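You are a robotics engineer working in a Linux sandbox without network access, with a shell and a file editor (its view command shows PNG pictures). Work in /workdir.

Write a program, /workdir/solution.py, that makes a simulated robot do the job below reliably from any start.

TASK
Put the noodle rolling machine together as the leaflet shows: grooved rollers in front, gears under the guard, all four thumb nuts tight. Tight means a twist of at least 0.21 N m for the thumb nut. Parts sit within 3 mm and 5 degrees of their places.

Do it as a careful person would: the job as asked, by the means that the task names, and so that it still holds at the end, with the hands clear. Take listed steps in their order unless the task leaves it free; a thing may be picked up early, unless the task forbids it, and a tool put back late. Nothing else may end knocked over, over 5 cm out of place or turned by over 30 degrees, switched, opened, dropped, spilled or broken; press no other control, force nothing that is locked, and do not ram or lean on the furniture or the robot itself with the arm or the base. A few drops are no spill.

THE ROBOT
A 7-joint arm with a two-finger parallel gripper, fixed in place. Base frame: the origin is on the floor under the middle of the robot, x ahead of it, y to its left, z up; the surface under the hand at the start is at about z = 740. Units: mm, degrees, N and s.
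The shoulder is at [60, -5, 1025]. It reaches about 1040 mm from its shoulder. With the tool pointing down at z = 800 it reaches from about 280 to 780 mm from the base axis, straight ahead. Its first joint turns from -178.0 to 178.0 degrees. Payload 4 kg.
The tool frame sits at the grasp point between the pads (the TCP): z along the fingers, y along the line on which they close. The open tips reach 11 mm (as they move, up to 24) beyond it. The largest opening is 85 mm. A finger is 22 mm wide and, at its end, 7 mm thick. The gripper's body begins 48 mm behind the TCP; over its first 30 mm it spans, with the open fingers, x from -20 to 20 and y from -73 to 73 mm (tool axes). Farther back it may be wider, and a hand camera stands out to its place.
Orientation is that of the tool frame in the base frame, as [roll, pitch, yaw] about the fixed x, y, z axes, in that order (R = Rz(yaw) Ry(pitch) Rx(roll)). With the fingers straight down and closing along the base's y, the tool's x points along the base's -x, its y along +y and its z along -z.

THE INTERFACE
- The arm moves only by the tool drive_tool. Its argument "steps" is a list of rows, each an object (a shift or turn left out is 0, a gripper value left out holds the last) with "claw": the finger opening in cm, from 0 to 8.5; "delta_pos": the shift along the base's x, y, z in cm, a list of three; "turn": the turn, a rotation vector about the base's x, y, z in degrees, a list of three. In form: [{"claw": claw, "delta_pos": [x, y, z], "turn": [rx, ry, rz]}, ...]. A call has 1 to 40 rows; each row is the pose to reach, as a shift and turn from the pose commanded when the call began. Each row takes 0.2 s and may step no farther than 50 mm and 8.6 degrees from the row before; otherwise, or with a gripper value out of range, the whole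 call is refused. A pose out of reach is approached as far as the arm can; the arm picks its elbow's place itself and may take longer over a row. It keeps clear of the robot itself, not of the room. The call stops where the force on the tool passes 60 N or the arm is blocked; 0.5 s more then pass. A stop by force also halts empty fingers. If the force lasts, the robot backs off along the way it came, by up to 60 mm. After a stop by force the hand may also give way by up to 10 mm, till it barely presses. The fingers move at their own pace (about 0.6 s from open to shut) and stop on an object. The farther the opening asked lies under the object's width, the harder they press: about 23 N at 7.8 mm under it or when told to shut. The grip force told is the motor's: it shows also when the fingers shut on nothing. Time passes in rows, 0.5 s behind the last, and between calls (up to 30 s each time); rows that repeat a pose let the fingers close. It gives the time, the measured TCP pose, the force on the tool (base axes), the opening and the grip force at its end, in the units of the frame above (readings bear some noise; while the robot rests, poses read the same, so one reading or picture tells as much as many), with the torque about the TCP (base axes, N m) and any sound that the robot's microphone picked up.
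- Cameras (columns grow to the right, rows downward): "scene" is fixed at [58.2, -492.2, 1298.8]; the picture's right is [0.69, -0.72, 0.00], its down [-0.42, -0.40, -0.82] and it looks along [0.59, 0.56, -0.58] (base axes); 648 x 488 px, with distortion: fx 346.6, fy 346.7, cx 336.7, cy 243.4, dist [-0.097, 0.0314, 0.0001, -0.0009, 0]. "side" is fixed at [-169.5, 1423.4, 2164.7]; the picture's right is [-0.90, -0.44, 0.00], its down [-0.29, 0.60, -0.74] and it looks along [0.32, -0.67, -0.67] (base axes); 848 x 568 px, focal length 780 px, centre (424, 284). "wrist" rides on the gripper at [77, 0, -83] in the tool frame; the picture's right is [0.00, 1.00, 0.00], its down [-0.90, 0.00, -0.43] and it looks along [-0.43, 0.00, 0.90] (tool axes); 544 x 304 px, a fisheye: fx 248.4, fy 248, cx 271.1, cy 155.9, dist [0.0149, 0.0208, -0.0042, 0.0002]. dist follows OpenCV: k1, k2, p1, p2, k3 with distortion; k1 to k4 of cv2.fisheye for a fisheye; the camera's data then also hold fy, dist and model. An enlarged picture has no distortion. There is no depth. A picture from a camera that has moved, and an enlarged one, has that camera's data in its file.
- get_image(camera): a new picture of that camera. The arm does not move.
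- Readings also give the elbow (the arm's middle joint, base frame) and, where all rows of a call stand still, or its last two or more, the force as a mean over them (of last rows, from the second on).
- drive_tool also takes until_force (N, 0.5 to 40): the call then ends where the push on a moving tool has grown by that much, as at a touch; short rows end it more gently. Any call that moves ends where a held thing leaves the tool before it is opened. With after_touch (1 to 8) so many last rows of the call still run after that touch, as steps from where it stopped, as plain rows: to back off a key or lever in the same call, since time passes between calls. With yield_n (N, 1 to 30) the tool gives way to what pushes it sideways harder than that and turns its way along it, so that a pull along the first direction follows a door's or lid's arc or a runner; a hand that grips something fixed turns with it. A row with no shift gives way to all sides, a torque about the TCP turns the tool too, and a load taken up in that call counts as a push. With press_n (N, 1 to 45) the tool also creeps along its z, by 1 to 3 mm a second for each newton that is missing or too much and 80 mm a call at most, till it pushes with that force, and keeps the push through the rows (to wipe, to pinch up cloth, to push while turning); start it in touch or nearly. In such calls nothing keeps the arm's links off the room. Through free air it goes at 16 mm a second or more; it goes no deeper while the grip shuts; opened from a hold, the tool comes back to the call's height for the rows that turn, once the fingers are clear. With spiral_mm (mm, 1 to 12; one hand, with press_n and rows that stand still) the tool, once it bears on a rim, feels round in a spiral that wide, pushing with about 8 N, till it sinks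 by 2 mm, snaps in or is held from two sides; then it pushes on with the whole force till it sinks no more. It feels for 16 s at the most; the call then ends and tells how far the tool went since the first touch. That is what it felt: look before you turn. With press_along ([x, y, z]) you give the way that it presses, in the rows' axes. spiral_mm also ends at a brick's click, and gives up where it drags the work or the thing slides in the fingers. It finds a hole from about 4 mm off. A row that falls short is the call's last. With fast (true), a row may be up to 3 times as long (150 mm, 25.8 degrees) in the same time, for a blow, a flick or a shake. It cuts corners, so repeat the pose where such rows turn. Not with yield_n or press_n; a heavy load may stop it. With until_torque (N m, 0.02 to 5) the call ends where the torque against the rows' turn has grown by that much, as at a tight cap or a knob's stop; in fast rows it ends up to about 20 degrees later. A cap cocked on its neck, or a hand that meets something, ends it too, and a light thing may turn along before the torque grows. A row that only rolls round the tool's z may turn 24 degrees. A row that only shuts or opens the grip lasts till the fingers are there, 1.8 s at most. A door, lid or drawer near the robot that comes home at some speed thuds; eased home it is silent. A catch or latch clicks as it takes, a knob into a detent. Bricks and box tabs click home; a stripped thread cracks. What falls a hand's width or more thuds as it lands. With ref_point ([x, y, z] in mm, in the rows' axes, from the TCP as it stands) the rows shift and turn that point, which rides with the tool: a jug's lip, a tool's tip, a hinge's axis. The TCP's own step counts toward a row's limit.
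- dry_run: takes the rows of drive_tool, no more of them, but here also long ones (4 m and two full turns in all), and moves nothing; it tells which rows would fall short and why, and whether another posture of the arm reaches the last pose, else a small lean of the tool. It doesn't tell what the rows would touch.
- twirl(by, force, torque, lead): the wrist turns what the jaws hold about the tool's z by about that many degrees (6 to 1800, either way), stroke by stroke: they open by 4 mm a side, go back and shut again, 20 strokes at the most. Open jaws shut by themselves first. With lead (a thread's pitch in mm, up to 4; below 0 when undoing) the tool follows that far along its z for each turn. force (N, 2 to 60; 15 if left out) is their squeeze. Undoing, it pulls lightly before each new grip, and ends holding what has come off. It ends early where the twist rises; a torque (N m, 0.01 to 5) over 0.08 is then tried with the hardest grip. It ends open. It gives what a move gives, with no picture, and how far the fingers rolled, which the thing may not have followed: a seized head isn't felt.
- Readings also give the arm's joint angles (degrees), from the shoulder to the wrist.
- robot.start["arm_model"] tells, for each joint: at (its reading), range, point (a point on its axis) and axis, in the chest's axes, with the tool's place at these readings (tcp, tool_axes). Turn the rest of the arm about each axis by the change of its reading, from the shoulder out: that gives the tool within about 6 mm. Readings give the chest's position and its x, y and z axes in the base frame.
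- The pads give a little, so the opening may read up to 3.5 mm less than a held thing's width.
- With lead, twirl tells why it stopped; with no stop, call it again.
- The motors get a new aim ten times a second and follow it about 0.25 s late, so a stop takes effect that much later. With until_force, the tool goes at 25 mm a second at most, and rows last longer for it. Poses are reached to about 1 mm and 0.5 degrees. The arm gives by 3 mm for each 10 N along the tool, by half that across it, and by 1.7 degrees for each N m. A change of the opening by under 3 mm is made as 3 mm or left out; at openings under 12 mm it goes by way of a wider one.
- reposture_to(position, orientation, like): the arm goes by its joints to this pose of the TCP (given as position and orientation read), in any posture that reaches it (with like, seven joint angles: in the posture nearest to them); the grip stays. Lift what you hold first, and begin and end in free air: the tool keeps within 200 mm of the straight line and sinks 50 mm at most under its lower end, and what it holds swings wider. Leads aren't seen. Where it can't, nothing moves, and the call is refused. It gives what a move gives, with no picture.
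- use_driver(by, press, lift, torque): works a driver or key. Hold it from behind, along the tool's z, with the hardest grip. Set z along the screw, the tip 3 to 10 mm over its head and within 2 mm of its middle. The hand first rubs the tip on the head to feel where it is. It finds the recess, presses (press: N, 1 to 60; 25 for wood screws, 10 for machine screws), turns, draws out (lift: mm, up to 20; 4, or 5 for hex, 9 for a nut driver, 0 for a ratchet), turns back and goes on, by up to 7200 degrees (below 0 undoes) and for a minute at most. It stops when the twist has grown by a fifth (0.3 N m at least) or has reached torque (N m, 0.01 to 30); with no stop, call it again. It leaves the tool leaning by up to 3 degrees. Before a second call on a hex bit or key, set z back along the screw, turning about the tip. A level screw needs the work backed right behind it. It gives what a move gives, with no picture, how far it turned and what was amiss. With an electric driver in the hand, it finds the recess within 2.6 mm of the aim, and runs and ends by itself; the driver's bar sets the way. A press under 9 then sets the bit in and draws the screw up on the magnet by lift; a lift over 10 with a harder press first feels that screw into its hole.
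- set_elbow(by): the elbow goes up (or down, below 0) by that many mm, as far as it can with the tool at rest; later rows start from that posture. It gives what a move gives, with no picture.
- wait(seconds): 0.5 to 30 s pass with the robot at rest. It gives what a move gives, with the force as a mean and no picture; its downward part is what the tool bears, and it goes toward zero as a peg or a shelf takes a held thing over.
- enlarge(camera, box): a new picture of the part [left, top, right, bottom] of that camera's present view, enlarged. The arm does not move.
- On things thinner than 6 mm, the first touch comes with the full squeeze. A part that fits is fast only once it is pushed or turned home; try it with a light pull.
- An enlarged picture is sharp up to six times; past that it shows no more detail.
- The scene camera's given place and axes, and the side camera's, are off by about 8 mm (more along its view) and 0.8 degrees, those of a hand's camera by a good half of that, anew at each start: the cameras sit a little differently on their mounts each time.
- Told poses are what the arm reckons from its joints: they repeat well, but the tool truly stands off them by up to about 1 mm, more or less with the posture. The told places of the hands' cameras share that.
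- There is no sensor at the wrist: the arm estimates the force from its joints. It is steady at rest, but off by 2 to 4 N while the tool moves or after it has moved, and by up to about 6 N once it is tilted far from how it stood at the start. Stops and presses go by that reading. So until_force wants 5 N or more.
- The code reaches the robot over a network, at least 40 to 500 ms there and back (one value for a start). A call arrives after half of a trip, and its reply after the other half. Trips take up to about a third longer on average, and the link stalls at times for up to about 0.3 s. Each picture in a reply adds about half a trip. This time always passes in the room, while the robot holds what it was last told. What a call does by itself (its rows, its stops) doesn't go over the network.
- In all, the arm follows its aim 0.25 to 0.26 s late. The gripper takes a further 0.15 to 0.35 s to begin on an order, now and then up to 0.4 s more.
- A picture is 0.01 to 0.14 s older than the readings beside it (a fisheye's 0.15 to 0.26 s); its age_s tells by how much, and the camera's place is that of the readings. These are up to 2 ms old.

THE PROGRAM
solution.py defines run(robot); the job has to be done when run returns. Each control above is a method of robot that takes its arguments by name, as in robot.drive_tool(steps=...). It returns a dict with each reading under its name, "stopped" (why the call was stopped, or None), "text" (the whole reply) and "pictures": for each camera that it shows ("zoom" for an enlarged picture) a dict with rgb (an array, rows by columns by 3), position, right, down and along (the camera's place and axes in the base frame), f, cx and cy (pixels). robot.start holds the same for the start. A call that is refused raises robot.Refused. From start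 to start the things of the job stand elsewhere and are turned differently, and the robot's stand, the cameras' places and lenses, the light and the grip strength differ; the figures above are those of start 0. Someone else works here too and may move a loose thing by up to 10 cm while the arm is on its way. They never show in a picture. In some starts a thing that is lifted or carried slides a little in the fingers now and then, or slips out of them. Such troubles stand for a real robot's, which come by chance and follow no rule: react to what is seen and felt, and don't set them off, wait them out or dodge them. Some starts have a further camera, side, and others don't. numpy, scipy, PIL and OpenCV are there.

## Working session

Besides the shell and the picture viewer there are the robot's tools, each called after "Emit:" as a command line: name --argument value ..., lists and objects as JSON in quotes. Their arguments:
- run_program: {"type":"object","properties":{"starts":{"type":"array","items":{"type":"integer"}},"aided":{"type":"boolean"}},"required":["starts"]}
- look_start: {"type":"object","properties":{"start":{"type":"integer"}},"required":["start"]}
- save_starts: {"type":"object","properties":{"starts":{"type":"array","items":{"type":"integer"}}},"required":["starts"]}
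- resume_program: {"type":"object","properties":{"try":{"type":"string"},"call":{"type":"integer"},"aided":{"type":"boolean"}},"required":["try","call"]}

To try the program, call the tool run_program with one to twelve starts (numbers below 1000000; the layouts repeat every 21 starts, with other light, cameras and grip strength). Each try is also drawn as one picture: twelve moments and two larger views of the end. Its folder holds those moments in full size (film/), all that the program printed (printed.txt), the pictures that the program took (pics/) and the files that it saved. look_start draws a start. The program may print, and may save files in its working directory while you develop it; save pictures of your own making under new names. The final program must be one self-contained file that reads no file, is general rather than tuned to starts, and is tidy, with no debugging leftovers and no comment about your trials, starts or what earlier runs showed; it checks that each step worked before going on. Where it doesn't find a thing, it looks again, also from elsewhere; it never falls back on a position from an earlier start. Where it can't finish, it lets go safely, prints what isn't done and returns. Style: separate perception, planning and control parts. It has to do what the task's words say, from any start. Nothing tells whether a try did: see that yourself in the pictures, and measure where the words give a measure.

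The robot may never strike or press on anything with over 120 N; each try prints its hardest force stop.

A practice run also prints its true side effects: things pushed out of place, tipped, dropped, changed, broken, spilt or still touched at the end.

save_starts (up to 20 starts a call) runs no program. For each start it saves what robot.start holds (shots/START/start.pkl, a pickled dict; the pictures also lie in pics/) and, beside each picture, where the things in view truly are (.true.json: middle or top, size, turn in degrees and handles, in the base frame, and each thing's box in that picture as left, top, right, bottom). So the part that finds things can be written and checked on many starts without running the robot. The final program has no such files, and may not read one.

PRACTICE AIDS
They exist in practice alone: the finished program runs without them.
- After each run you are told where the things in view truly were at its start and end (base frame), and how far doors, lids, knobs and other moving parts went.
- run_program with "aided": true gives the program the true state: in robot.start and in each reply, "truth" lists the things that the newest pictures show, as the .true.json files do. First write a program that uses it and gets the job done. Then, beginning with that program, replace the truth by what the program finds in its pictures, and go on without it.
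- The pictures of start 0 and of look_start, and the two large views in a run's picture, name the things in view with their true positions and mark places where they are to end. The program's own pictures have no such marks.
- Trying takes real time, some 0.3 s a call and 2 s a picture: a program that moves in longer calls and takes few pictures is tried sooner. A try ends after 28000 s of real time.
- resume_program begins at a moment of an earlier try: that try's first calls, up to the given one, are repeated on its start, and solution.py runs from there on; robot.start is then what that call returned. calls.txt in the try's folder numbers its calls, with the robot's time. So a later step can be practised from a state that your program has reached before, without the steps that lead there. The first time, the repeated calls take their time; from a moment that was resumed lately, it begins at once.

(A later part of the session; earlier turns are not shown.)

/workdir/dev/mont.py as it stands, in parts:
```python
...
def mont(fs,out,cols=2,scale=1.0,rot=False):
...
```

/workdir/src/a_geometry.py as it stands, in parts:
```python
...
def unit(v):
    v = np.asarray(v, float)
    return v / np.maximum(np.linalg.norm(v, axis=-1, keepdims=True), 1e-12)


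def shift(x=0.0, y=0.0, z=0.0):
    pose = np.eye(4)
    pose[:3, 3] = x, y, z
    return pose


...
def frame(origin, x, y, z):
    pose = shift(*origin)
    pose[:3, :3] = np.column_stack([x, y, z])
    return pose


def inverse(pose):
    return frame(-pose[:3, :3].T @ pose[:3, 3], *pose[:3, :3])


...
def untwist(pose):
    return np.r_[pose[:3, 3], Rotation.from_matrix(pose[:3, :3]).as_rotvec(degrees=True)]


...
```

```bash
cd /workdir; cat dev/lib.py dev/base.py dev/t_base.py dev/mont.py; cat solution.py | head -150
```

```text
import glob,pickle,sys,time,json,os
import numpy as np
sys.path.insert(0,'/workdir/dev')
for f in sorted(glob.glob('/workdir/src/[a-y]_*.py')): exec(compile(open(f).read(),f,'exec'))
from mont import mont
np.set_printoptions(precision=2,suppress=True,linewidth=160)
def draw(v,items,scale=1.0,flip=True,others=()):
    im=cv2.resize(v.rgb,None,fx=scale,fy=scale,interpolation=cv2.INTER_CUBIC)
    for sh,T in items:
        P,_,sil,_=sh.outline(apply(inverse(T),v.eye)); P=apply(T,P); ok=v.shows(P,others)
        for u,s in zip((v.project(P[ok])+0.5)*scale-0.5,sil[ok]):
            cv2.circle(im,(int(u[0]*16),int(u[1]*16)),11,(0,255,255) if s else (0,0,255),-1,cv2.LINE_AA,4)
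    return im[::-1,::-1].copy() if flip else im
def truth(i):
    T={}
    for f in glob.glob(f'/workdir/shots/{i}/pics/*.true.json'):
        for k in json.load(open(f))['things']: T[(k['name'],tuple(k['centre']))]=k
    return list(T.values())
def fixed_view(p):
    K=np.array([[p['f'],0,p['cx']],[0,p['f'],p['cy']],[0,0,1]])
    rgb=cv2.undistort(p['rgb'],K,np.array(p['dist'])) if 'dist' in p else p['rgb']
    return View(rgb,p['f'],(p['cx'],p['cy']),frame(p['position'],p['right'],p['down'],p['along']))
def ortho(v,T,xr,yr,z,s=1.0):
    A,B=np.meshgrid(np.arange(yr[1],yr[0],-1/s),np.arange(xr[1],xr[0],-1/s))
    m=v.project(apply(T,np.stack([B,A,np.full_like(A,z)],-1))).astype(np.float32)
    return cv2.remap(v.rgb,m,None,cv2.INTER_LINEAR)
import numpy as np, cv2, pickle, json, time
from scipy.spatial.transform import Rotation as Rot

def pose_of(r):
    return np.array(r['position'],float), Rot.from_euler('xyz', r['orientation'], degrees=True).as_matrix()
def Rz(a): return Rot.from_euler('z',a,degrees=True).as_matrix()
def Ry(a): return Rot.from_euler('y',a,degrees=True).as_matrix()
def Rx(a): return Rot.from_euler('x',a,degrees=True).as_matrix()
DOWN=np.diag([-1.,1,-1])
class Arm:
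    def __init__(s,robot):
        s.r=robot; s.last=robot.start; s.p,s.R=pose_of(robot.start); s.n=0
    def go(s,p,R=None,claw=None,step=40.,**kw):
        p=np.array(p,float); R=s.R if R is None else R
        while True:
            d=p-s.p; rv=Rot.from_matrix(R@s.R.T).as_rotvec(degrees=True)
            n=int(max(1,np.ceil(np.linalg.norm(d)/step),np.ceil(np.linalg.norm(rv)/8.)))
            m=min(n,38)
            rows=[dict(delta_pos=list(d*(i+1)/n/10),turn=list(rv*(i+1)/n)) for i in range(m)]
            if claw is not None:
                for r in rows: r['claw']=claw/10
            s.last=s.r.drive_tool(steps=rows,**kw)
            if s.last['stopped']:
                s.p,s.R=pose_of(s.last); print('STOP',s.last['stopped']); return s.last
            s.p=s.p+d*m/n; s.R=Rot.from_rotvec(rv*m/n,degrees=True).as_matrix()@s.R
            if m==n: return s.last
    def save(s,name,r):
        pickle.dump(r,open(name+'.pkl','wb'))
def fish(pic,P):
    R=np.array([pic['right'],pic['down'],pic['along']]); q=(np.atleast_2d(P)-pic['position'])@R.T
    return cv2.fisheye.distortPoints((q[:,:2]/q[:,2:])[None].astype(np.float64),np.array([[pic['f'],0,pic['cx']],[0,pic['fy'],pic['cy']],[0,0,1]]),np.array(pic['dist'],float))[0]
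class Eye:
    def __init__(s,robot,arm):
        s.r=robot; s.a=arm; w=robot.start['pictures']['wrist']; s.w=w
        p,R=pose_of(robot.start)
        s.t=R.T@(w['position']-p); s.Rc=R.T@np.array([w['right'],w['down'],w['along']]).T
        s.log=[]; s.psi=None
    def zoom(s,T,half,tag=''):
        p,R=pose_of(s.a.last); C=R@s.Rc
        pic=dict(s.w,position=p+R@s.t,right=C[:,0],down=C[:,1],along=C[:,2])
        c=fish(pic,T)[0]; h=half/np.linalg.norm(T-pic['position'])*s.w['f']
        box=[max(0,c[0]-h),max(0,c[1]-h),min(544,c[0]+h),min(304,c[1]+h)]
        if box[2]-box[0]<10 or box[3]-box[1]<10: return
        r=s.r.enlarge(camera='wrist',box=[int(b) for b in box])
        s.log.append(dict(tag=tag,pic=r['pictures']['zoom'],state={k:v for k,v in s.a.last.items() if k not in('pictures','truth')}))
    def goto(s,p,R,safe=1080):
        a=s.a
        def rel(p,R):
            az=np.degrees(np.arctan2(p[1],p[0]-60)); 
            x=R[:,0]; y=R[:,1]; psi=np.degrees(np.arctan2(x[1]-y[0]*-1*-1*-1,x[0]-y[1]))
            return az,psi
        a.go([a.p[0],a.p[1],max(a.p[2],p[2],950)])
        try:
            a.last=s.r.reposture_to(position=[p[0],p[1],max(p[2],950)],orientation=list(Rot.from_matrix(R).as_euler('xyz',degrees=True)))
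        except s.r.Refused as e:
            print('refused',e); return False
        a.p,a.R=pose_of(a.last)
        a.go(p,R); a.last=s.r.wait(seconds=0.5)
        return True
    def look(s,T,az,el,d,half,tag=''):
        T=np.array(T,float)
        R=Rz(az+180)@Ry(el-64.5)@DOWN
        cam=T-R@s.Rc[:,2]*d
        if s.goto(cam-R@s.t,R): s.zoom(T,half,tag)
        s.save()
    def save(s,n='log'):
        pickle.dump(s.log,open(n+'.pkl','wb'))
from lib import *
B=base_shape(); ims=[]; out={}
for i in range(20):
    t0=time.time()
    s=pickle.load(open(f'../shots/{i}/start.pkl','rb')); v=fixed_view(s['pictures']['scene'])
    g=np.mgrid[-300:1000:7,-900:900:7].reshape(2,-1).T; g=np.c_[g,np.full(len(g),740.)]
    m=cv2.erode(v.paint('red'),np.ones((9,9))); u=v.project(g+[0,0,14]); g=g[(nearest_pixel(m,u)>0.5)&v.contains(u)]
    F=sweep(B,[turn(Z,a)@shift(0,0,14) for a in range(-90,90,5)],v,g)
    T=F[0][1]; T=fit(B,T,[v],shift(*T[:3,3]),(6,6,6,.7,.7,3))
    tr=truth(i); Ti=inverse(T); out[i]=T
    print(i,'%.2f %.2f %.1fs'%(F[0][0],agreement(B,T,[v]),time.time()-t0),untwist(T)[[0,1,2,5]],'az %.0f'%bearing(T[:3,3]),[ (k['name'][:4],apply(Ti,k['centre'])[:2].round().astype(int).tolist()) for k in tr if k['name'] in('hand wheel','feed table')])
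    sv=fixed_view(s['pictures']['side'])
    ims.append(ortho(v,T,(-300,560),(-780,640),-14,0.33))
pickle.dump(out,open('bases.pkl','wb'))
mont(ims,'../pics/a.png',4)
P=np.array([apply(inverse(out[i]),k['centre']) for i in range(20) for k in truth(i)]); print(P.min(0),P.max(0))
for n in ('side frame','clamp bar','bearing block','gear guard','thumb nut','drive roller'):
    print(n,sorted([(int(np.hypot(k['centre'][0]-60,k['centre'][1])),i) for i in range(20) for k in truth(i) if k['name']==n])[::-1][:6],min(int(np.hypot(k['centre'][0]-60,k['centre'][1])) for i in range(20) for k in truth(i) if k['name']==n))
import sys
from PIL import Image
def mont(fs,out,cols=2,scale=1.0,rot=False):
    ims=[Image.open(f).convert('RGB') if isinstance(f,str) else Image.fromarray(f) for f in fs]
    if rot: ims=[i.rotate(180) for i in ims]
    if scale!=1: ims=[i.resize((int(i.width*scale),int(i.height*scale)),Image.LANCZOS) for i in ims]
    w=max(i.width for i in ims); h=max(i.height for i in ims)
    rows=(len(ims)+cols-1)//cols
    W=Image.new('RGB',(w*cols,h*rows))
    for j,i in enumerate(ims): W.paste(i,((j%cols)*w,(j//cols)*h))
    W.save(out)
if __name__=='__main__':
    mont(sys.argv[4:],sys.argv[1],int(sys.argv[2]),float(sys.argv[3]))
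import numpy as np, cv2, pickle, json, time
from scipy.spatial.transform import Rotation as Rot

def pose_of(r):
    return np.array(r['position'],float), Rot.from_euler('xyz', r['orientation'], degrees=True).as_matrix()
def Rz(a): return Rot.from_euler('z',a,degrees=True).as_matrix()
def Ry(a): return Rot.from_euler('y',a,degrees=True).as_matrix()
def Rx(a): return Rot.from_euler('x',a,degrees=True).as_matrix()
DOWN=np.diag([-1.,1,-1])
class Arm:
    def __init__(s,robot):
        s.r=robot; s.last=robot.start; s.p,s.R=pose_of(robot.start); s.n=0
    def go(s,p,R=None,claw=None,step=40.,**kw):
        p=np.array(p,float); R=s.R if R is None else R
        while True:
            d=p-s.p; rv=Rot.from_matrix(R@s.R.T).as_rotvec(degrees=True)
            n=int(max(1,np.ceil(np.linalg.norm(d)/step),np.ceil(np.linalg.norm(rv)/8.)))
            m=min(n,38)
            rows=[dict(delta_pos=list(d*(i+1)/n/10),turn=list(rv*(i+1)/n)) for i in range(m)]
            if claw is not None:
                for r in rows: r['claw']=claw/10
            s.last=s.r.drive_tool(steps=rows,**kw)
            if s.last['stopped']:
                s.p,s.R=pose_of(s.last); print('STOP',s.last['stopped']); return s.last
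            s.p=s.p+d*m/n; s.R=Rot.from_rotvec(rv*m/n,degrees=True).as_matrix()@s.R
            if m==n: return s.last
    def save(s,name,r):
        pickle.dump(r,open(name+'.pkl','wb'))
def fish(pic,P):
    R=np.array([pic['right'],pic['down'],pic['along']]); q=(np.atleast_2d(P)-pic['position'])@R.T
    return cv2.fisheye.distortPoints((q[:,:2]/q[:,2:])[None].astype(np.float64),np.array([[pic['f'],0,pic['cx']],[0,pic['fy'],pic['cy']],[0,0,1]]),np.array(pic['dist'],float))[0]
class Eye:
    def __init__(s,robot,arm):
        s.r=robot; s.a=arm; w=robot.start['pictures']['wrist']; s.w=w
        p,R=pose_of(robot.start)
        s.t=R.T@(w['position']-p); s.Rc=R.T@np.array([w['right'],w['down'],w['along']]).T
        s.log=[]; s.psi=None
    def zoom(s,T,half,tag=''):
        p,R=pose_of(s.a.last); C=R@s.Rc
        pic=dict(s.w,position=p+R@s.t,right=C[:,0],down=C[:,1],along=C[:,2])
        c=fish(pic,T)[0]; h=half/np.linalg.norm(T-pic['position'])*s.w['f']
        box=[max(0,c[0]-h),max(0,c[1]-h),min(544,c[0]+h),min(304,c[1]+h)]
        if box[2]-box[0]<10 or box[3]-box[1]<10: return
        r=s.r.enlarge(camera='wrist',box=[int(b) for b in box])
        s.log.append(dict(tag=tag,pic=r['pictures']['zoom'],state={k:v for k,v in s.a.last.items() if k not in('pictures','truth')}))
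    def goto(s,p,R,safe=1080):
        a=s.a
        def rel(p,R):
            az=np.degrees(np.arctan2(p[1],p[0]-60)); 
            x=R[:,0]; y=R[:,1]; psi=np.degrees(np.arctan2(x[1]-y[0]*-1*-1*-1,x[0]-y[1]))
            return az,psi
        a.go([a.p[0],a.p[1],max(a.p[2],p[2],950)])
        try:
            a.last=s.r.reposture_to(position=[p[0],p[1],max(p[2],950)],orientation=list(Rot.from_matrix(R).as_euler('xyz',degrees=True)))
        except s.r.Refused as e:
            print('refused',e); return False
        a.p,a.R=pose_of(a.last)
        a.go(p,R); a.last=s.r.wait(seconds=0.5)
        return True
    def look(s,T,az,el,d,half,tag=''):
        T=np.array(T,float)
        R=Rz(az+180)@Ry(el-64.5)@DOWN
        cam=T-R@s.Rc[:,2]*d
        if s.goto(cam-R@s.t,R): s.zoom(T,half,tag)
        s.save()
    def save(s,n='log'):
        pickle.dump(s.log,open(n+'.pkl','wb'))
def run(robot):
    a=Arm(robot); e=Eye(robot,a)
    B=[545,160,800]
    for az,el in ((180,60),(130,60),(90,60),(45,75),(0,85),(-45,75),(-90,60),(-135,60),(170,40),(200,80)):
        e.look(B,az,el,330,160,'base')
    for az,el in ((180,45),(-90,50),(90,60),(-135,85)):
        e.look([537,-59,790],az,el,260,100,'frame')
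    for az,el in ((180,60),(-90,50),(90,50),(-135,85)):
        e.look([384,-105,746],az,el,220,95,'bar')
    for az,el in ((180,45),(-90,50),(145,40),(-125,88)):
        e.look([464,-284,751],az,el,170,22,'block')
    for az,el in ((180,45),(-90,40),(-125,88)):
        e.look([347,-229,747],az,el,170,22,'nut')
    for az,el in ((180,45),(-90,50),(90,60),(0,60),(-135,85)):
        e.look([565,-279,786],az,el,240,80,'guard')
    for az,el in ((180,60),(-90,50),(90,50),(-135,85)):
        e.look([435,410,764],az,el,300,150,'rollers')
    for az,el in ((180,40),(-90,40),(90,50),(-150,70),(170,85)):
        e.look([666,430,786],az,el,220,60,'wheel')
    for az,el in ((150,35),(-120,30),(-150,60),(-160,35)):
        e.look([771,547,771],az,el,240,75,'feed')
    sc=robot.start['pictures']['scene']; C=np.array([sc['right'],sc['down'],sc['along']])
    P=np.array([400,230,950.])
    q=C@(P+[0,0,90]-sc['position']); u=q[:2]/q[2]*sc['f']+[sc['cx'],sc['cy']]; h=190/q[2]*sc['f']
    az=np.degrees(np.arctan2(*(sc['position']-P)[[1,0]]))
    for da,claw in ((0,85),(0,25),(90,25),(180,25)):
        e.goto(P,Rz(az+180+da)@DOWN); a.go(P,claw=claw); a.last=robot.wait(seconds=1)
        r=robot.enlarge(camera='scene',box=[max(0,u[0]-h),max(0,u[1]-h),u[0]+h,u[1]+h])
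        e.log.append(dict(tag='hand',pic=r['pictures']['zoom'],state={k:v for k,v in a.last.items() if k not in('pictures','truth')}))
    for claw in (85,60,40,29,18,0):
        a.go(P,claw=claw); a.last=robot.wait(seconds=1)
        r=robot.enlarge(camera='wrist',box=[130,150,414,304])
        e.log.append(dict(tag='fingers',pic=r['pictures']['zoom'],state={k:v for k,v in a.last.items() if k not in('pictures','truth')}))
    e.save()
```

View /workdir/start0/pics/000_scene.png

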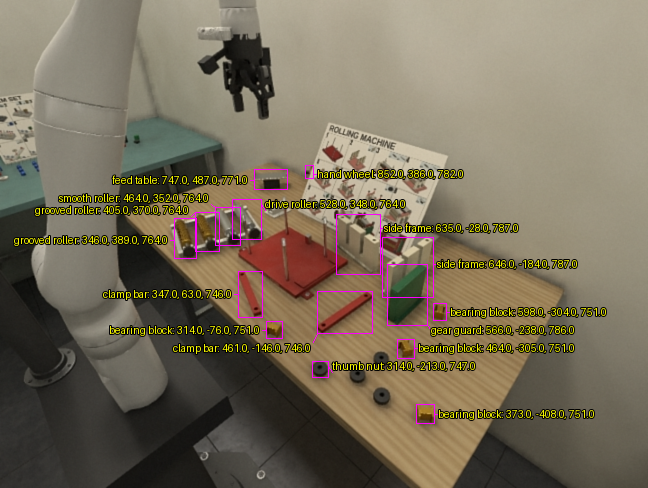

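```bash
cd /workdir; ls pics runs/007_start12 runs/007_start12/pics | head -80; cat shots/0/pics/000_scene.true.json | head -c 2500; python -c "
import pickle
s=pickle.load(open('shots/0/start.pkl','rb'))
for k,v in s.items():
    if k!='pictures': print(k,v)
for k,p in s['pictures'].items(): print(k,{a:b for a,b in p.items() if a!='rgb'})
"; cat dev/fit_parts.py dev/fit_base.py
```

```text
pics:
a.png
b.png
c.png
d.png
leaf0.png
leaf1.png
leaf2.png
scenes0.png
scenes1.png

runs/007_start12:
calls.txt
film
film.png
log.pkl
pics
printed.txt
solution.py

runs/007_start12/pics:
000_scene.json
000_scene.png
000_side.json
000_side.png
000_wrist.json
000_wrist.png
006_zoom.json
006_zoom.png
012_zoom.json
012_zoom.png
018_zoom.json
018_zoom.png
024_zoom.json
024_zoom.png
030_zoom.json
030_zoom.png
036_zoom.json
036_zoom.png
042_zoom.json
042_zoom.png
048_zoom.json
048_zoom.png
054_zoom.json
054_zoom.png
060_zoom.json
060_zoom.png
066_zoom.json
066_zoom.png
072_zoom.json
072_zoom.png
078_zoom.json
078_zoom.png
084_zoom.json
084_zoom.png
090_zoom.json
090_zoom.png
096_zoom.json
096_zoom.png
102_zoom.json
102_zoom.png
108_zoom.json
108_zoom.png
114_zoom.json
114_zoom.png
119_zoom.json
119_zoom.png
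125_zoom.json
125_zoom.png
131_zoom.json
131_zoom.png
137_zoom.json
137_zoom.png
142_zoom.json
142_zoom.png
148_zoom.json
148_zoom.png
154_zoom.json
154_zoom.png
159_zoom.json
{"time_s": 0.0, "things": [{"name": "side frame", "centre": [635.0, -28.0, 787.0], "size": [30.0, 156.0, 94.0], "yaw": -11.0, "tilt": 0, "foot_top_z": [740.0, 834.0], "box": [336, 214, 380, 274]}, {"name": "clamp bar", "centre": [347.0, 63.0, 746.0], "size": [18.0, 156.0, 12.0], "yaw": -21.0, "tilt": 0, "foot_top_z": [740.0, 752.0], "box": [238, 271, 262, 317]}, {"name": "side frame", "centre": [646.0, -184.0, 787.0], "size": [30.0, 156.0, 94.0], "yaw": 87.0, "tilt": 0, "foot_top_z": [740.0, 834.0], "box": [382, 237, 433, 297]}, {"name": "clamp bar", "centre": [461.0, -146.0, 746.0], "size": [18.0, 156.0, 12.0], "yaw": 86.0, "tilt": 0, "foot_top_z": [740.0, 752.0], "box": [317, 291, 372, 333]}, {"name": "grooved roller", "centre": [346.0, 389.0, 764.0], "size": [202.0, 32.0, 32.0], "yaw": -107.0, "tilt": 9, "foot_top_z": [746.0, 782.0], "box": [174, 218, 196, 258]}, {"name": "grooved roller", "centre": [405.0, 370.0, 764.0], "size": [202.0, 32.0, 32.0], "yaw": -107.0, "tilt": 9, "foot_top_z": [746.0, 782.0], "box": [195, 212, 219, 251]}, {"name": "smooth roller", "centre": [464.0, 352.0, 764.0], "size": [202.0, 32.0, 32.0], "yaw": -107.0, "tilt": 9, "foot_top_z": [746.0, 782.0], "box": [215, 207, 240, 245]}, {"name": "drive roller", "centre": [528.0, 348.0, 764.0], "size": [233.0, 32.0, 32.0], "yaw": -107.0, "tilt": 9, "foot_top_z": [746.0, 782.0], "box": [232, 199, 261, 239]}, {"name": "bearing block", "centre": [373.0, -408.0, 751.0], "size": [25.0, 22.0, 22.0], "yaw": 129.0, "tilt": 0, "foot_top_z": [740.0, 762.0], "box": [416, 404, 434, 423]}, {"name": "bearing block", "centre": [464.0, -305.0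, 751.0], "size": [25.0, 22.0, 22.0], "yaw": -123.0, "tilt": 0, "foot_top_z": [740.0, 762.0], "box": [397, 339, 414, 358]}, {"name": "bearing block", "centre": [314.0, -76.0, 751.0], "size": [25.0, 22.0, 22.0], "yaw": -69.0, "tilt": 0, "foot_top_z": [740.0, 762.0], "box": [266, 321, 282, 338]}, {"name": "bearing block", "centre": [598.0, -304.0, 751.0], "size": [25.0, 22.0, 22.0], "yaw": -157.0, "tilt": 0, "foot_top_z": [740.0, 762.0], "box": [433, 303, 446, 320]}, {"name": "gear guard", "centre": [566.0, -238.0, 786.0], "size": [28.0, 112.0, 92.0], "yaw": -90.0, "tilt": 0, "foot_top_z": [740.0, 832.0], "box": [387, 264, 427, 325]}, {"name": "feed table", "centre": [747.0, 487.0, 771.0], "size": [120.0, 53.0, 62.0], "yaw": -39.0, "tilt": 0, "foot_top_z": [740.0, 802.0], "box": [254, 169, 287, 189]}, {"name": "hand wheel", "centre": [852.0, 386.0, 782.0], "size": [stopped None
text time_s: 0.0
position: [479.2, 154.4, 1129.3]
orientation: [180.0, 0.1, 180.0]
force: [0.0, 0.0, 0.0]
torque: [0.0, 0.0, 0.0]
gripper_width: 85.2
gripper_force: 0.1
joint angles: [-2.8, 22.1, -37.0, 68.0, 13.1, 93.8, 148.8]
elbow: [214.0, -14.1, 1416.3]
chest position: [-0.1, 0.1, 1024.8]
chest axes: [[1.0, 0.0004, 0.0], [-0.0004, 1.0, 0.0], [0.0, 0.0, 1.0]]
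time_s 0.0
position [479.2, 154.4, 1129.3]
orientation [180.0, 0.1, 180.0]
force [0.0, 0.0, 0.0]
torque [0.0, 0.0, 0.0]
gripper_width 85.2
gripper_force 0.1
joint angles [-2.8, 22.1, -37.0, 68.0, 13.1, 93.8, 148.8]
elbow [214.0, -14.1, 1416.3]
chest position [-0.1, 0.1, 1024.8]
chest axes [[1.0, 0.0004, 0.0], [-0.0004, 1.0, 0.0], [0.0, 0.0, 1.0]]
arm_model {'at': [-2.79, 22.13, -37.02, 68.03, 13.14, 93.82, 148.75], 'range': [[-175.0, 175.0], [-126.0, 126.0], [-175.0, 175.0], [2.0, 145.0], [-175.0, 175.0], [-117.0, 117.0], [-175.0, 175.0]], 'point': [[60.0, 0.0, -128.4], [59.7, -5.4, 0.0], [138.6, -15.6, 194.9], [214.4, -14.2, 391.2], [388.9, 98.9, 406.8], [479.2, 153.9, 414.0], [479.2, 154.1, 246.5]], 'axis': [[0.0, 0.0, 1.0], [0.0487, 0.9988, 0.0], [-0.3762, 0.0183, -0.9264], [-0.5183, 0.8246, 0.2268], [-0.853, -0.5175, -0.0677], [-0.5187, 0.855, -0.0001], [-0.001, -0.0006, 1.0]], 'slides': [False, False, False, False, False, False, False], 'tcp': [479.4, 154.2, 104.5], 'tool_axes': [[-1.0, 0.0, -0.001], [0.0, 1.0, 0.0006], [0.001, 0.0006, -1.0]]}
scene {'position': array([  58.2, -492.2, 1298.8]), 'right': array([ 0.6914, -0.7224,  0.    ]), 'down': array([-0.4181, -0.4002, -0.8155]), 'along': array([ 0.5891,  0.5639, -0.5788]), 'f': 346.6, 'cx': 336.7, 'cy': 243.4, 'fy': 346.7, 'dist': array([-0.097 ,  0.0314,  0.0001, -0.0009,  0.    ]), 'model': 'radial', 'age_s': 0.099}
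wrist {'position': array([ 402.9,  154.8, 1212. ]), 'right': array([-2.e-04,  1.e+00,  1.e-03]), 'down': array([ 9.024e-01, -2.000e-04,  4.307e-01]), 'along': array([ 0.4307,  0.001 , -0.9024]), 'f': 248.4, 'cx': 271.1, 'cy': 155.9, 'fy': 248.0, 'dist': array([ 0.0149,  0.0208, -0.0042,  0.0002]), 'model': 'fisheye', 'age_s': 0.206}
side {'position': array([-169.5, 1423.4, 2164.7]), 'right': array([-0.9004, -0.4351,  0.    ]), 'down': array([-0.2903,  0.6008, -0.7448]), 'along': array([ 0.324 , -0.6706, -0.6673]), 'f': 780.3, 'cx': 424.0, 'cy': 284.0, 'age_s': 0.094}
from ba import *
L=pickle.load(open('log12.pkl','rb')); cam=np.array([2.2,0.6,0.8,-0.18,0.72,-0.22])
def frame_(d):
    w=d['w'];S=[Box((-d['fw'],d['fw']),(-78,78),(0,d['fh'])),Box((-w,w),(-78,78),(d['fh'],d['sb'])),Box((-w,w),(-d['a'],d['a']),(d['sb'],d['h']))]
    for s in (-1,1): S.append(Box((-w,w),(s*d['b'],s*78),(d['sb'],d['h'])))
    return Shape(S,[bore(2,(0,s*d['hy'],d['h']),1,d['hr']) for s in (-1,1)],2.0)
def bar(d): return Shape([Box((-d['w'],d['w']),(-78,78),(0,d['h']))],[bore(2,(0,s*d['hy'],d['h']),1,d['hr']) for s in (-1,1)],2.0)
def block(d): return Shape([Box((s*d['i'],s*d['o']),(-11,11),(0,d['h']),0.9) for s in (-1,1)]+[Box((-d['i'],d['i']),(-d['w'],d['w']),(0,d['h2']),0.3)],(),1.0)
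def nut(d): return Shape([Rod(2,(0,0,0),(d['lo'],d['h']),d['r'],0.7)],[bore(2,(0,0,d['h']),1,d['r1'],0.7),bore(2,(0,0,d['h']-0.7),1,d['r2'],0.7)],1.0)
def guard(d):
    S=[Box((d['a'],d['b']),(-56,56),(0,d['h']),0.8),Box((d['b'],d['c']),(-56,56),(0,d['lh']),0.8),Box((d['o'],d['a']),(-56,56),(d['th'],d['h']),0.8)]
    for s in (-1,1): S.append(Box((d['o'],d['a']),(s*d['e'],s*56),(0,d['th']),0.8))
    return Shape(S,(),2.0)
def roller(d,long=False):
    S=[Rod(0,(0,0,0),(-d['l'],d['l']),d['r'],0.5),Rod(0,(0,0,0),(d['s0'],-d['l']),d['sr'],0.5),Rod(0,(0,0,0),(d['l'],d['g0']),d['sr']),Rod(0,(0,0,0),(d['g0'],d['g1']),d['gr'])]
    if long: S.append(Rod(0,(0,0,0),(d['t0'],d['s0']),d['tr'],0.5))
    return Shape(S,(),2.0)
def wheel(d):
    S=[Rod(0,(0,0,0),(-d['w'],d['w']),42,0.7),Rod(0,(0,0,0),(d['w'],d['h1']),d['hr'],0.7),Rod(0,(0,0,0),(d['h0'],-d['w']),d['hr'],0.7),Rod(0,(0,d['ky'],d['kz']),(d['k0'],-d['w']),d['kr'],2.)]
    return Shape(S,[bore(0,(d['h1'],0,0),1,d['br']),bore(0,(d['w'],0,0),1,d['ir'])],2.0)
def feed(d):
    S=[Box((-60,60),(-d['w'],d['w']),(d['z0'],d['z1']),0.8),Box((-d['bl'],d['bl']),(d['b0'],d['b1']),(0,d['z0']),0.8)]
    for s in (-1,1): S.append(Box((s*d['li'],s*60),(-d['w'],d['w']),(d['z1'],d['h']),0.8))
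    return Shape(S,(),2.0)
jobs=dict(
 frame=(frame_,dict(w=9.,fw=15.,fh=6.,sb=33.,a=21.,b=34.,h=94.,hy=66.,hr=4.7),shift(537,-59,740)@turn(Z,-90),range(10,14),25),
 bar=(bar,dict(w=9.,h=12.,hy=66.,hr=4.7),shift(384,-105,740),range(14,18),25),
 block=(block,dict(i=9.6,o=12.5,h=22.,h2=22.,w=6.),shift(464,-284,740)@turn(Z,55),range(18,22),60),
 nut=(nut,dict(lo=3.,h=15.,r=14.,r1=4.8,r2=4.1),shift(347,-229,740),range(22,25),60),
 guard=(guard,dict(a=3.,b=6.,c=14.,o=-14.,h=92.,lh=3.,th=89.,e=53.),shift(565,-279,740)@turn(Z,170),range(25,30),25),
 roller=(roller,dict(l=65.,r=14.,s0=-97.,sr=6.,g0=93.,g1=105.,gr=15.),shift(465,406,764)@turn(Z,-96)@shift(-4,0,0),range(30,34),20),
 drive=(lambda d:roller(d,1),dict(l=65.,r=14.,s0=-100.,sr=6.,g0=93.,g1=105.,gr=15.,t0=-128.,tr=5.),shift(528,414,764)@turn(Z,-96)@shift(11.5,0,0),range(30,34),20),
 wheel=(wheel,dict(w=8.,h1=16.,h0=-10.,hr=12.,ky=0.,kz=28.,k0=-35.,kr=7.,br=5.3,ir=34.),shift(666,430,786)@turn(Z,-101)@shift(9,0,0),range(34,36),30),
 feed=(feed,dict(w=26.5,z0=46.,z1=50.,bl=30.,b0=-15.,b1=15.,li=57.,h=62.),shift(771,547,740)@turn(Z,152),range(36,38),30))
if __name__=='__main__':
  ims=[]
  for k in sys.argv[1:]:
    mk,d,T,ii,R=jobs[k]; vs=[V(L[i]) for i in ii]; print(k)
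    vd=seed(mk(d),T,vs,(1.2,1.2,1,0.3,0.3,0.7),cam,R)
    s=R/25
    d,T,_,vd=adjust(mk,d,T,vs,d.keys(),cam=cam,vd=vd*0.5,viewsig=(0.4,0.1),Tsig=(3,3,0.5,.3,.3,2),ranges=[int(r*s+.5) for r in (10,8,8,6,6,5,4,4,3,3,2,2)])
    ims+=[draw(v,[(mk(d),T)],1) for v in (vs[0],vs[-1] if k in('wheel','feed','nut') else vs[2])]
  mont(ims,'../pics/a.png',4 if len(ims)>6 else 3)
from ba import *
L=pickle.load(open('log12.pkl','rb'))
def make(d):
    S=[Box((d['x0'],d['x1']),(d['y0'],d['y1']),(-d['t'],0),1.5),Box((d['px']-d['pw'],d['px']+d['pw']),(d['py']-d['pw'],d['py']+d['pw']),(0,d['ph']),1.0),
       Box((-d['rx'],d['rx']),(d['ry0'],d['ry1']),(0,d['rh']),1.0)]
    for s in (-1,1):
        S.append(Box((s*d['rxi'],s*d['rx']),(d['ry1'],d['ry2']),(0,d['rh']),1.0))
        for t in (-1,1): S.append(Rod(2,(s*d['sx'],t*d['sy'],0),(0,d['sh']),d['sr'],1.0))
    M=[]
    for y,a,b in ((d['e1'],d['y1'],d['ear1']),(d['e0'],d['y0'],d['ear0'])):
        S.append(Box((d['ex']-d['ew'],d['ex']+d['ew']),(a,b),(-d['t'],d['eh']),0.5)); S.append(Rod(2,(d['ex'],y,0),(d['eh'],d['bh']),d['br'],0.5))
    return Shape(S,M,step=3.0)
d=dict(x0=-88.,x1=97.7,y0=-133.,y1=108.,t=12.,px=77.5,py=0.,pw=6.7,ph=27.,rx=61.,rxi=57.5,ry0=-131.3,ry1=-127.5,ry2=-97.,rh=6.,sx=66.,sy=79.,sh=123.,sr=4.,e1=120.,e0=-145.,ear1=130.,ear0=-155.,ex=-60.3,ew=11.4,eh=-8.,bh=-5.,br=4.5)
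free=[k for k in d if k!='sx']
T=shift(498,148,752)@turn(Z,-0.3)
vs=[V(l) for l in L[:10]]
vd=seed(make(d),T,vs,(5,5,3,0.4,0.4,0.7))
d,T,cam,vd=adjust(make,d,T,vs,free,camsig=0,viewsig=(8,1),vd=vd,ranges=(6,5,4,3,3))
d,T,cam,vd=adjust(make,d,T,vs,free,cam=cam,camsig=1,vd=vd,ranges=(4,4,3,3,2,2))
print(vd)
pickle.dump((d,T,cam),open('base_fit.pkl','wb'))
mont([draw(vs[i],[(make(d),T)]) for i in (6,8)],'../pics/a.png',2)
```

```bash
cd /workdir/dev; python -c "
import pickle
from mont import mont
L=pickle.load(open('log12.pkl','rb'))
mont([L[i]['pic']['rgb'] for i in (0,6,10,18,22,25,30,34,35,36,37,45)],'../pics/a.png',4,0.7,rot=True)
mont([L[i]['pic']['rgb'] for i in (38,39,40,41)],'../pics/b.png',2,1.0)
"
```

```text
(no output)
```

View /workdir/pics/a.png

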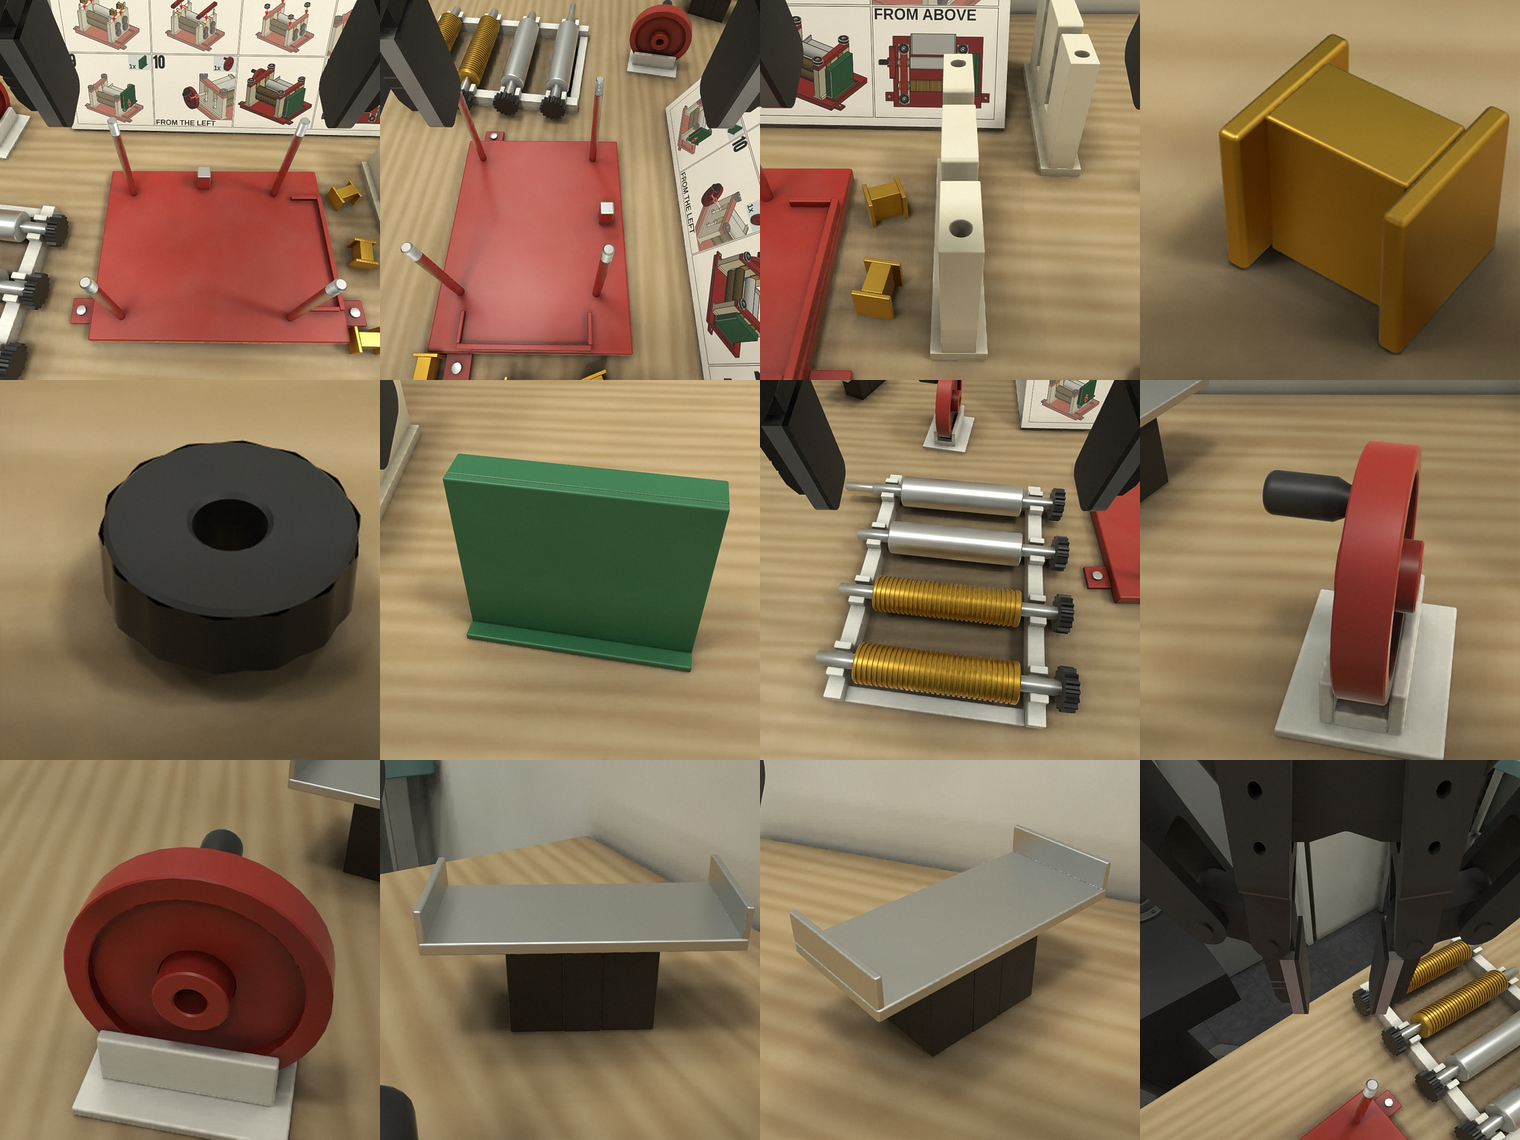

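View /workdir/pics/b.png

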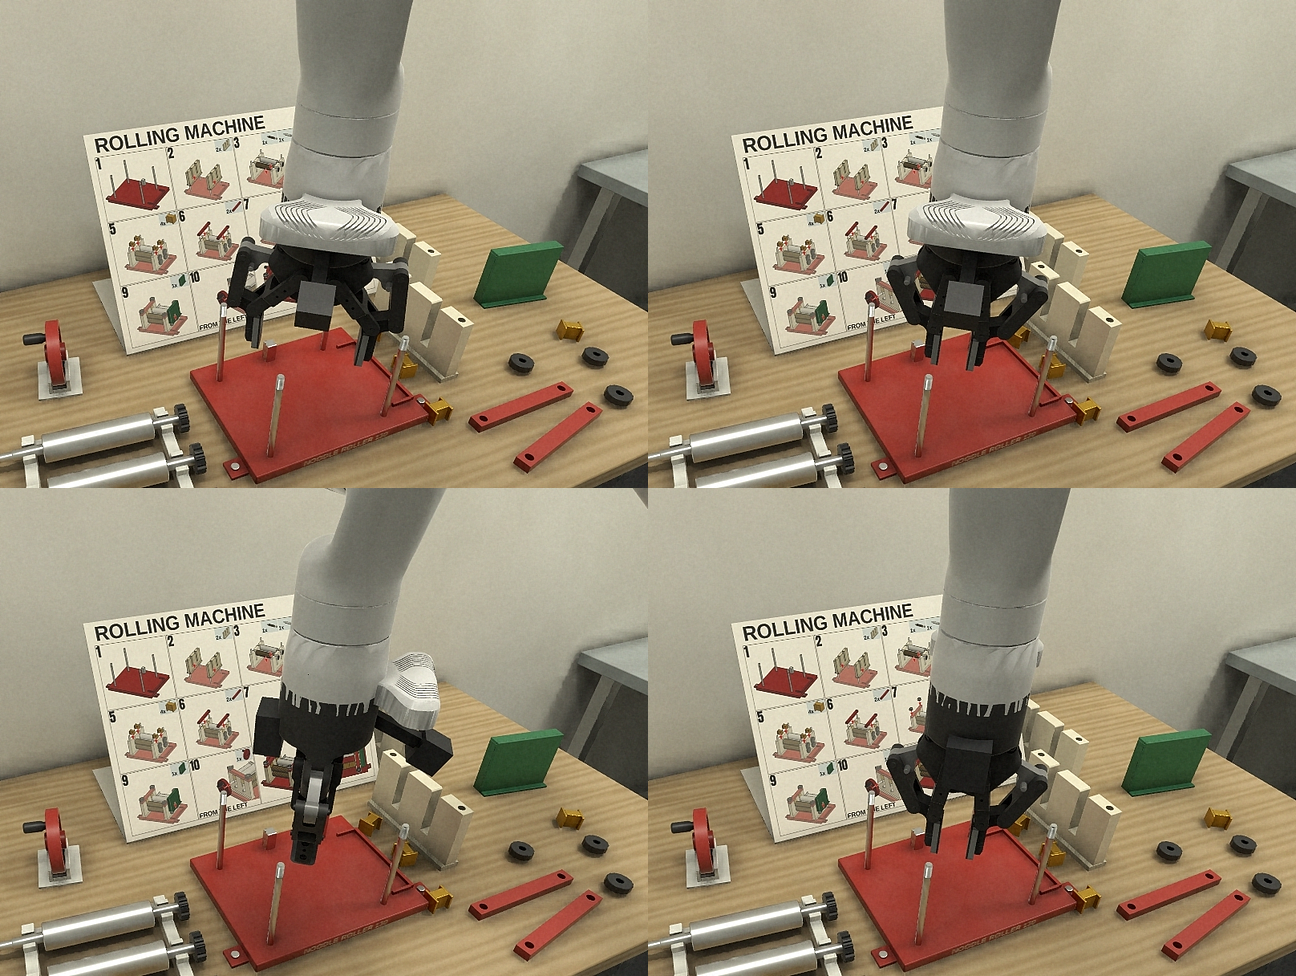

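```bash
cd /workdir/dev; cat > t1.py <<'E'
from lib import *
L=pickle.load(open('log12.pkl','rb'))
def tool(s):
    T=shift(*s['position']); T[:3,:3]=Rotation.from_euler('xyz',s['orientation'],degrees=True).as_matrix(); return T
N=frame([77,0,-83], Y, unit([-0.903,0,-0.43]), unit([-0.43,0,0.903]))
for l in L[:12]+L[42:45]:
    p=l['pic']; C=frame(p['position'],p['right'],p['down'],p['along'])
    print(untwist(inverse(N)@inverse(tool(l['state']))@C),l['state']['joint angles'],p['f'],p['cx'],p['cy'],p.get('age_s'))
for i in range(0,20,2):
    s=pickle.load(open(f'../shots/{i}/start.pkl','rb')); p=s['pictures']['wrist']; C=frame(p['position'],p['right'],p['down'],p['along'])
    print(i,untwist(inverse(N)@inverse(tool(s))@C),p['f'],p['cx'],p['cy'],s['position'],s['joint angles'],s['chest position'],s['pictures']['scene']['position'])
E
python t1.py; sed -n 1,14p ../runs/007_start12/calls.txt | cut -c1-260; cat ba.py | head -30
```

```text
[-0.6  -0.31  0.16 -0.07  0.08 -0.02] [73.1, 52.1, 105.2, 96.0, -52.6, 94.5, -149.3] 475.7 274.7 272.9 0.242
[-0.31  0.21  0.19  0.01  0.03 -0.02] [2.8, 32.6, -46.6, 79.6, 28.2, 78.6, 79.5] 474.8 276.1 272.9 0.23
[-0.11  0.52  0.71  0.06  0.05 -0.07] [18.8, 36.8, -20.0, 63.5, 15.7, 84.2, 52.9] 475.7 273.4 272.9 0.252
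[ 0.28  0.51  0.49  0.01 -0.03 -0.1 ] [15.4, 25.3, -1.7, 79.2, -4.7, 66.4, 29.7] 474.2 272.1 272.9 0.234
[ 0.71  0.41  0.37  0.01 -0.14 -0.07] [51.7, 15.9, 36.5, 98.5, -4.3, 49.0, -15.8] 475.7 273.4 272.9 0.246
[ 0.46 -0.35  0.06 -0.1  -0.06 -0.08] [47.5, 30.9, 44.5, 77.5, -13.2, 73.2, -50.3] 476.6 272.1 272.9 0.253
[ 0.16 -0.66  0.09 -0.15  0.   -0.11] [31.4, 29.3, 41.3, 80.9, -23.9, 77.8, -78.4] 475.7 273.4 272.9 0.245
[ 0.   -0.33 -0.02 -0.1   0.11 -0.01] [53.6, 24.8, 61.5, 94.4, -26.5, 72.3, -122.0] 475.7 273.4 272.9 0.247
[-0.39 -0.01 -0.09  0.03  0.08  0.03] [15.6, 9.0, -32.5, 120.1, 37.8, 45.0, 97.2] 473.4 270.7 276.8 0.26
[-0.81 -0.64  0.16 -0.1   0.06 -0.04] [-0.4, 48.5, -51.2, 52.1, 31.0, 106.8, 161.7] 475.7 273.5 275.5 0.243
[-0.52 -0.22  0.22 -0.06  0.13  0.01] [-67.7, 31.2, -77.9, 123.8, 53.9, 40.0, 136.8] 639.5 273.6 269.9 0.255
[ 0.41 -0.47 -0.34 -0.08  0.05 -0.05] [-33.9, 36.4, -17.7, 81.3, -3.3, 68.7, -70.0] 639.5 273.7 276.4 0.263
[ 0.79 -0.23  0.22 -0.07 -0.03 -0.13] [9.8, 23.3, -33.4, 100.6, 14.5, 60.5, -86.5] 372.8 269.6 134.5 0.234
[ 0.86 -0.16  0.26 -0.07 -0.03 -0.14] [9.8, 23.3, -33.4, 100.6, 14.5, 60.5, -86.5] 372.8 269.6 134.5 0.24
[ 0.79 -0.23  0.22 -0.07 -0.03 -0.13] [9.8, 23.3, -33.4, 100.6, 14.5, 60.5, -86.5] 372.8 269.6 134.5 0.235
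0 [0.4  0.69 0.51 0.05 0.06 0.01] 248.4 271.1 155.9 [479.2, 154.4, 1129.3] [-2.8, 22.1, -37.0, 68.0, 13.1, 93.8, 148.8] [-0.1, 0.1, 1024.8] [  58.2 -492.2 1298.8]
2 [ 0.42  0.55  0.34 -0.01 -0.02 -0.08] 248.4 271.1 155.9 [464.9, -256.3, 1062.6] [-13.5, 24.7, 30.8, 74.5, -12.6, 84.2, -136.7] [0.0, -0.2, 1024.7] [  57.6 -645.8 1460.4]
4 [-0.17  0.4   0.08  0.06  0.01  0.05] 248.4 271.1 155.9 [242.5, 287.6, 1114.1] [57.4, 3.7, 0.0, 90.2, 0.0, 86.2, 122.7] [0.0, -0.2, 1024.7] [ 398.6  646.5 1457.1]
6 [ 0.47  0.22 -0.   -0.07 -0.17  0.03] 248.4 271.1 155.9 [108.2, -447.2, 1053.0] [-83.5, 19.5, 0.7, 81.3, -0.3, 79.2, -95.8] [0.0, 0.0, 1024.8] [ 397.7 -497.5 1456.9]
8 [-0.19  0.52  0.87  0.03 -0.05 -0.03] 248.4 271.1 155.9 [414.1, 173.6, 1070.6] [-9.4, 17.0, -47.5, 87.7, 12.6, 80.7, 141.1] [-0.1, -0.1, 1024.8] [ 399.   497.8 1456.6]
10 [-0.67  0.23  0.44 -0.06 -0.07  0.06] 248.4 271.1 155.9 [291.2, 238.4, 1146.9] [44.6, 2.5, -1.1, 85.5, 0.0, 92.0, 134.1] [-0.1, -0.1, 1024.7] [ 220.6  497.8 1456.6]
12 [-0.4  -0.09  0.18 -0.08  0.09 -0.05] 248.4 271.1 155.9 [419.5, -177.2, 1141.9] [-11.3, 11.9, 19.9, 76.0, -4.0, 92.8, -149.4] [0.2, -0.0, 1024.9] [  57.7  496.7 1300.5]
14 [-0.47 -0.17 -0.23 -0.01 -0.07 -0.05] 248.4 271.1 155.9 [371.1, 272.4, 1143.8] [39.6, 13.8, -2.1, 72.6, 0.6, 93.6, 138.7] [-0.1, 0.0, 1024.5] [ 404.9 -494.5 1458.8]
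16 [-0.5   0.24  0.67 -0.11  0.02  0.01] 248.4 271.1 155.9 [329.8, 320.2, 1053.9] [48.1, 15.4, -2.1, 87.0, 0.5, 77.6, 129.8] [-0.0, -0.3, 1024.7] [ 401.4  499.  1456.4]
18 [-0.74  0.05  0.13 -0.04 -0.06 -0.11] 248.4 271.1 155.9 [429.2, 129.4, 1097.8] [-23.9, 19.8, -61.2, 83.4, 17.3, 86.9, 143.2] [0.1, -0.1, 1025.0] [  55.3 -644.2 1460. ]
1 1.3 s drive_tool
2 6.0 s reposture_to
3 6.8 s drive_tool
4 8.0 s wait
5 8.2 s enlarge
6 9.2 s drive_tool
7 21.5 s reposture_to
8 22.4 s drive_tool
9 23.6 s wait
10 23.7 s enlarge
11 24.7 s drive_tool
12 26.9 s reposture_to
13 27.8 s drive_tool
14 29.0 s wait
"""dev: bundle adjustment of dimensions"""
import sys,pickle; sys.path.insert(0,'/workdir/src')
from a_geometry import *
from mont import mont
class V:
    def __init__(s,l):
        p=l['pic']; s.rgb=p['rgb']; s.f=p['f']; s.c=np.array([p['cx'],p['cy']])
        s.told=frame(p['position'],p['right'],p['down'],p['along']); s.told[:3,:3]=Rotation.from_matrix(s.told[:3,:3]).as_matrix()
        st=l['state']; s.tool=shift(*st['position']); s.tool[:3,:3]=Rotation.from_euler('xyz',st['orientation'],degrees=True).as_matrix()
        s.pose=s.told; s.img=cv2.GaussianBlur(np.sqrt(s.rgb.astype(np.float32)/255)*255,(0,0),0.8); s.q=st['joint angles']
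    def proj(s,P,pose=None):
        q=apply(inverse(s.pose if pose is None else pose),P); return q[:,:2]/q[:,2:]*s.f+s.c
def search(v,u,n,R):
    t=np.stack([-n[:,1],n[:,0]],1); k=np.arange(-R-1,R+1.01,0.5)
    prof=0
    for o in (-1.5,0,1.5):
        m=(u[:,None]+k[None,:,None]*n[:,None]+o*t[:,None]).astype(np.float32)
        prof=prof+cv2.remap(v.img,m[...,0],m[...,1],cv2.INTER_CUBIC,borderMode=cv2.BORDER_REPLICATE)/3
    g=np.linalg.norm(prof[:,2:]-prof[:,:-2],axis=2); k=k[1:-1]
    a,b,c=g[:,:-2],g[:,1:-1],g[:,2:]; k=k[1:-1]
    pk=(b>=a)&(b>c)&(b>3)
    off=k+0.25*(a-c)/np.minimum(a-2*b+c,-1e-6)
    sc=np.where(pk,np.sqrt(b)*np.exp(-0.5*(k/(R/1.5))**2),0); j=sc.argmax(1); i=np.arange(len(u))
    return off[i,j],np.where(pk[i,j],b[i,j],0)
def draw(v,items,scale=1.5):
    im=cv2.resize(v.rgb,None,fx=scale,fy=scale,interpolation=cv2.INTER_CUBIC)
    for sh,T in items:
        P,_,sil,_=sh.outline(apply(inverse(T),v.pose[:3,3]))
        for u,s in zip((v.proj(apply(T,P))+0.5)*scale-0.5,sil):
            if abs(u).max()<5000: cv2.circle(im,(int(u[0]*16),int(u[1]*16)),14,(0,255,255) if s else (0,0,255),-1,cv2.LINE_AA,4)
```

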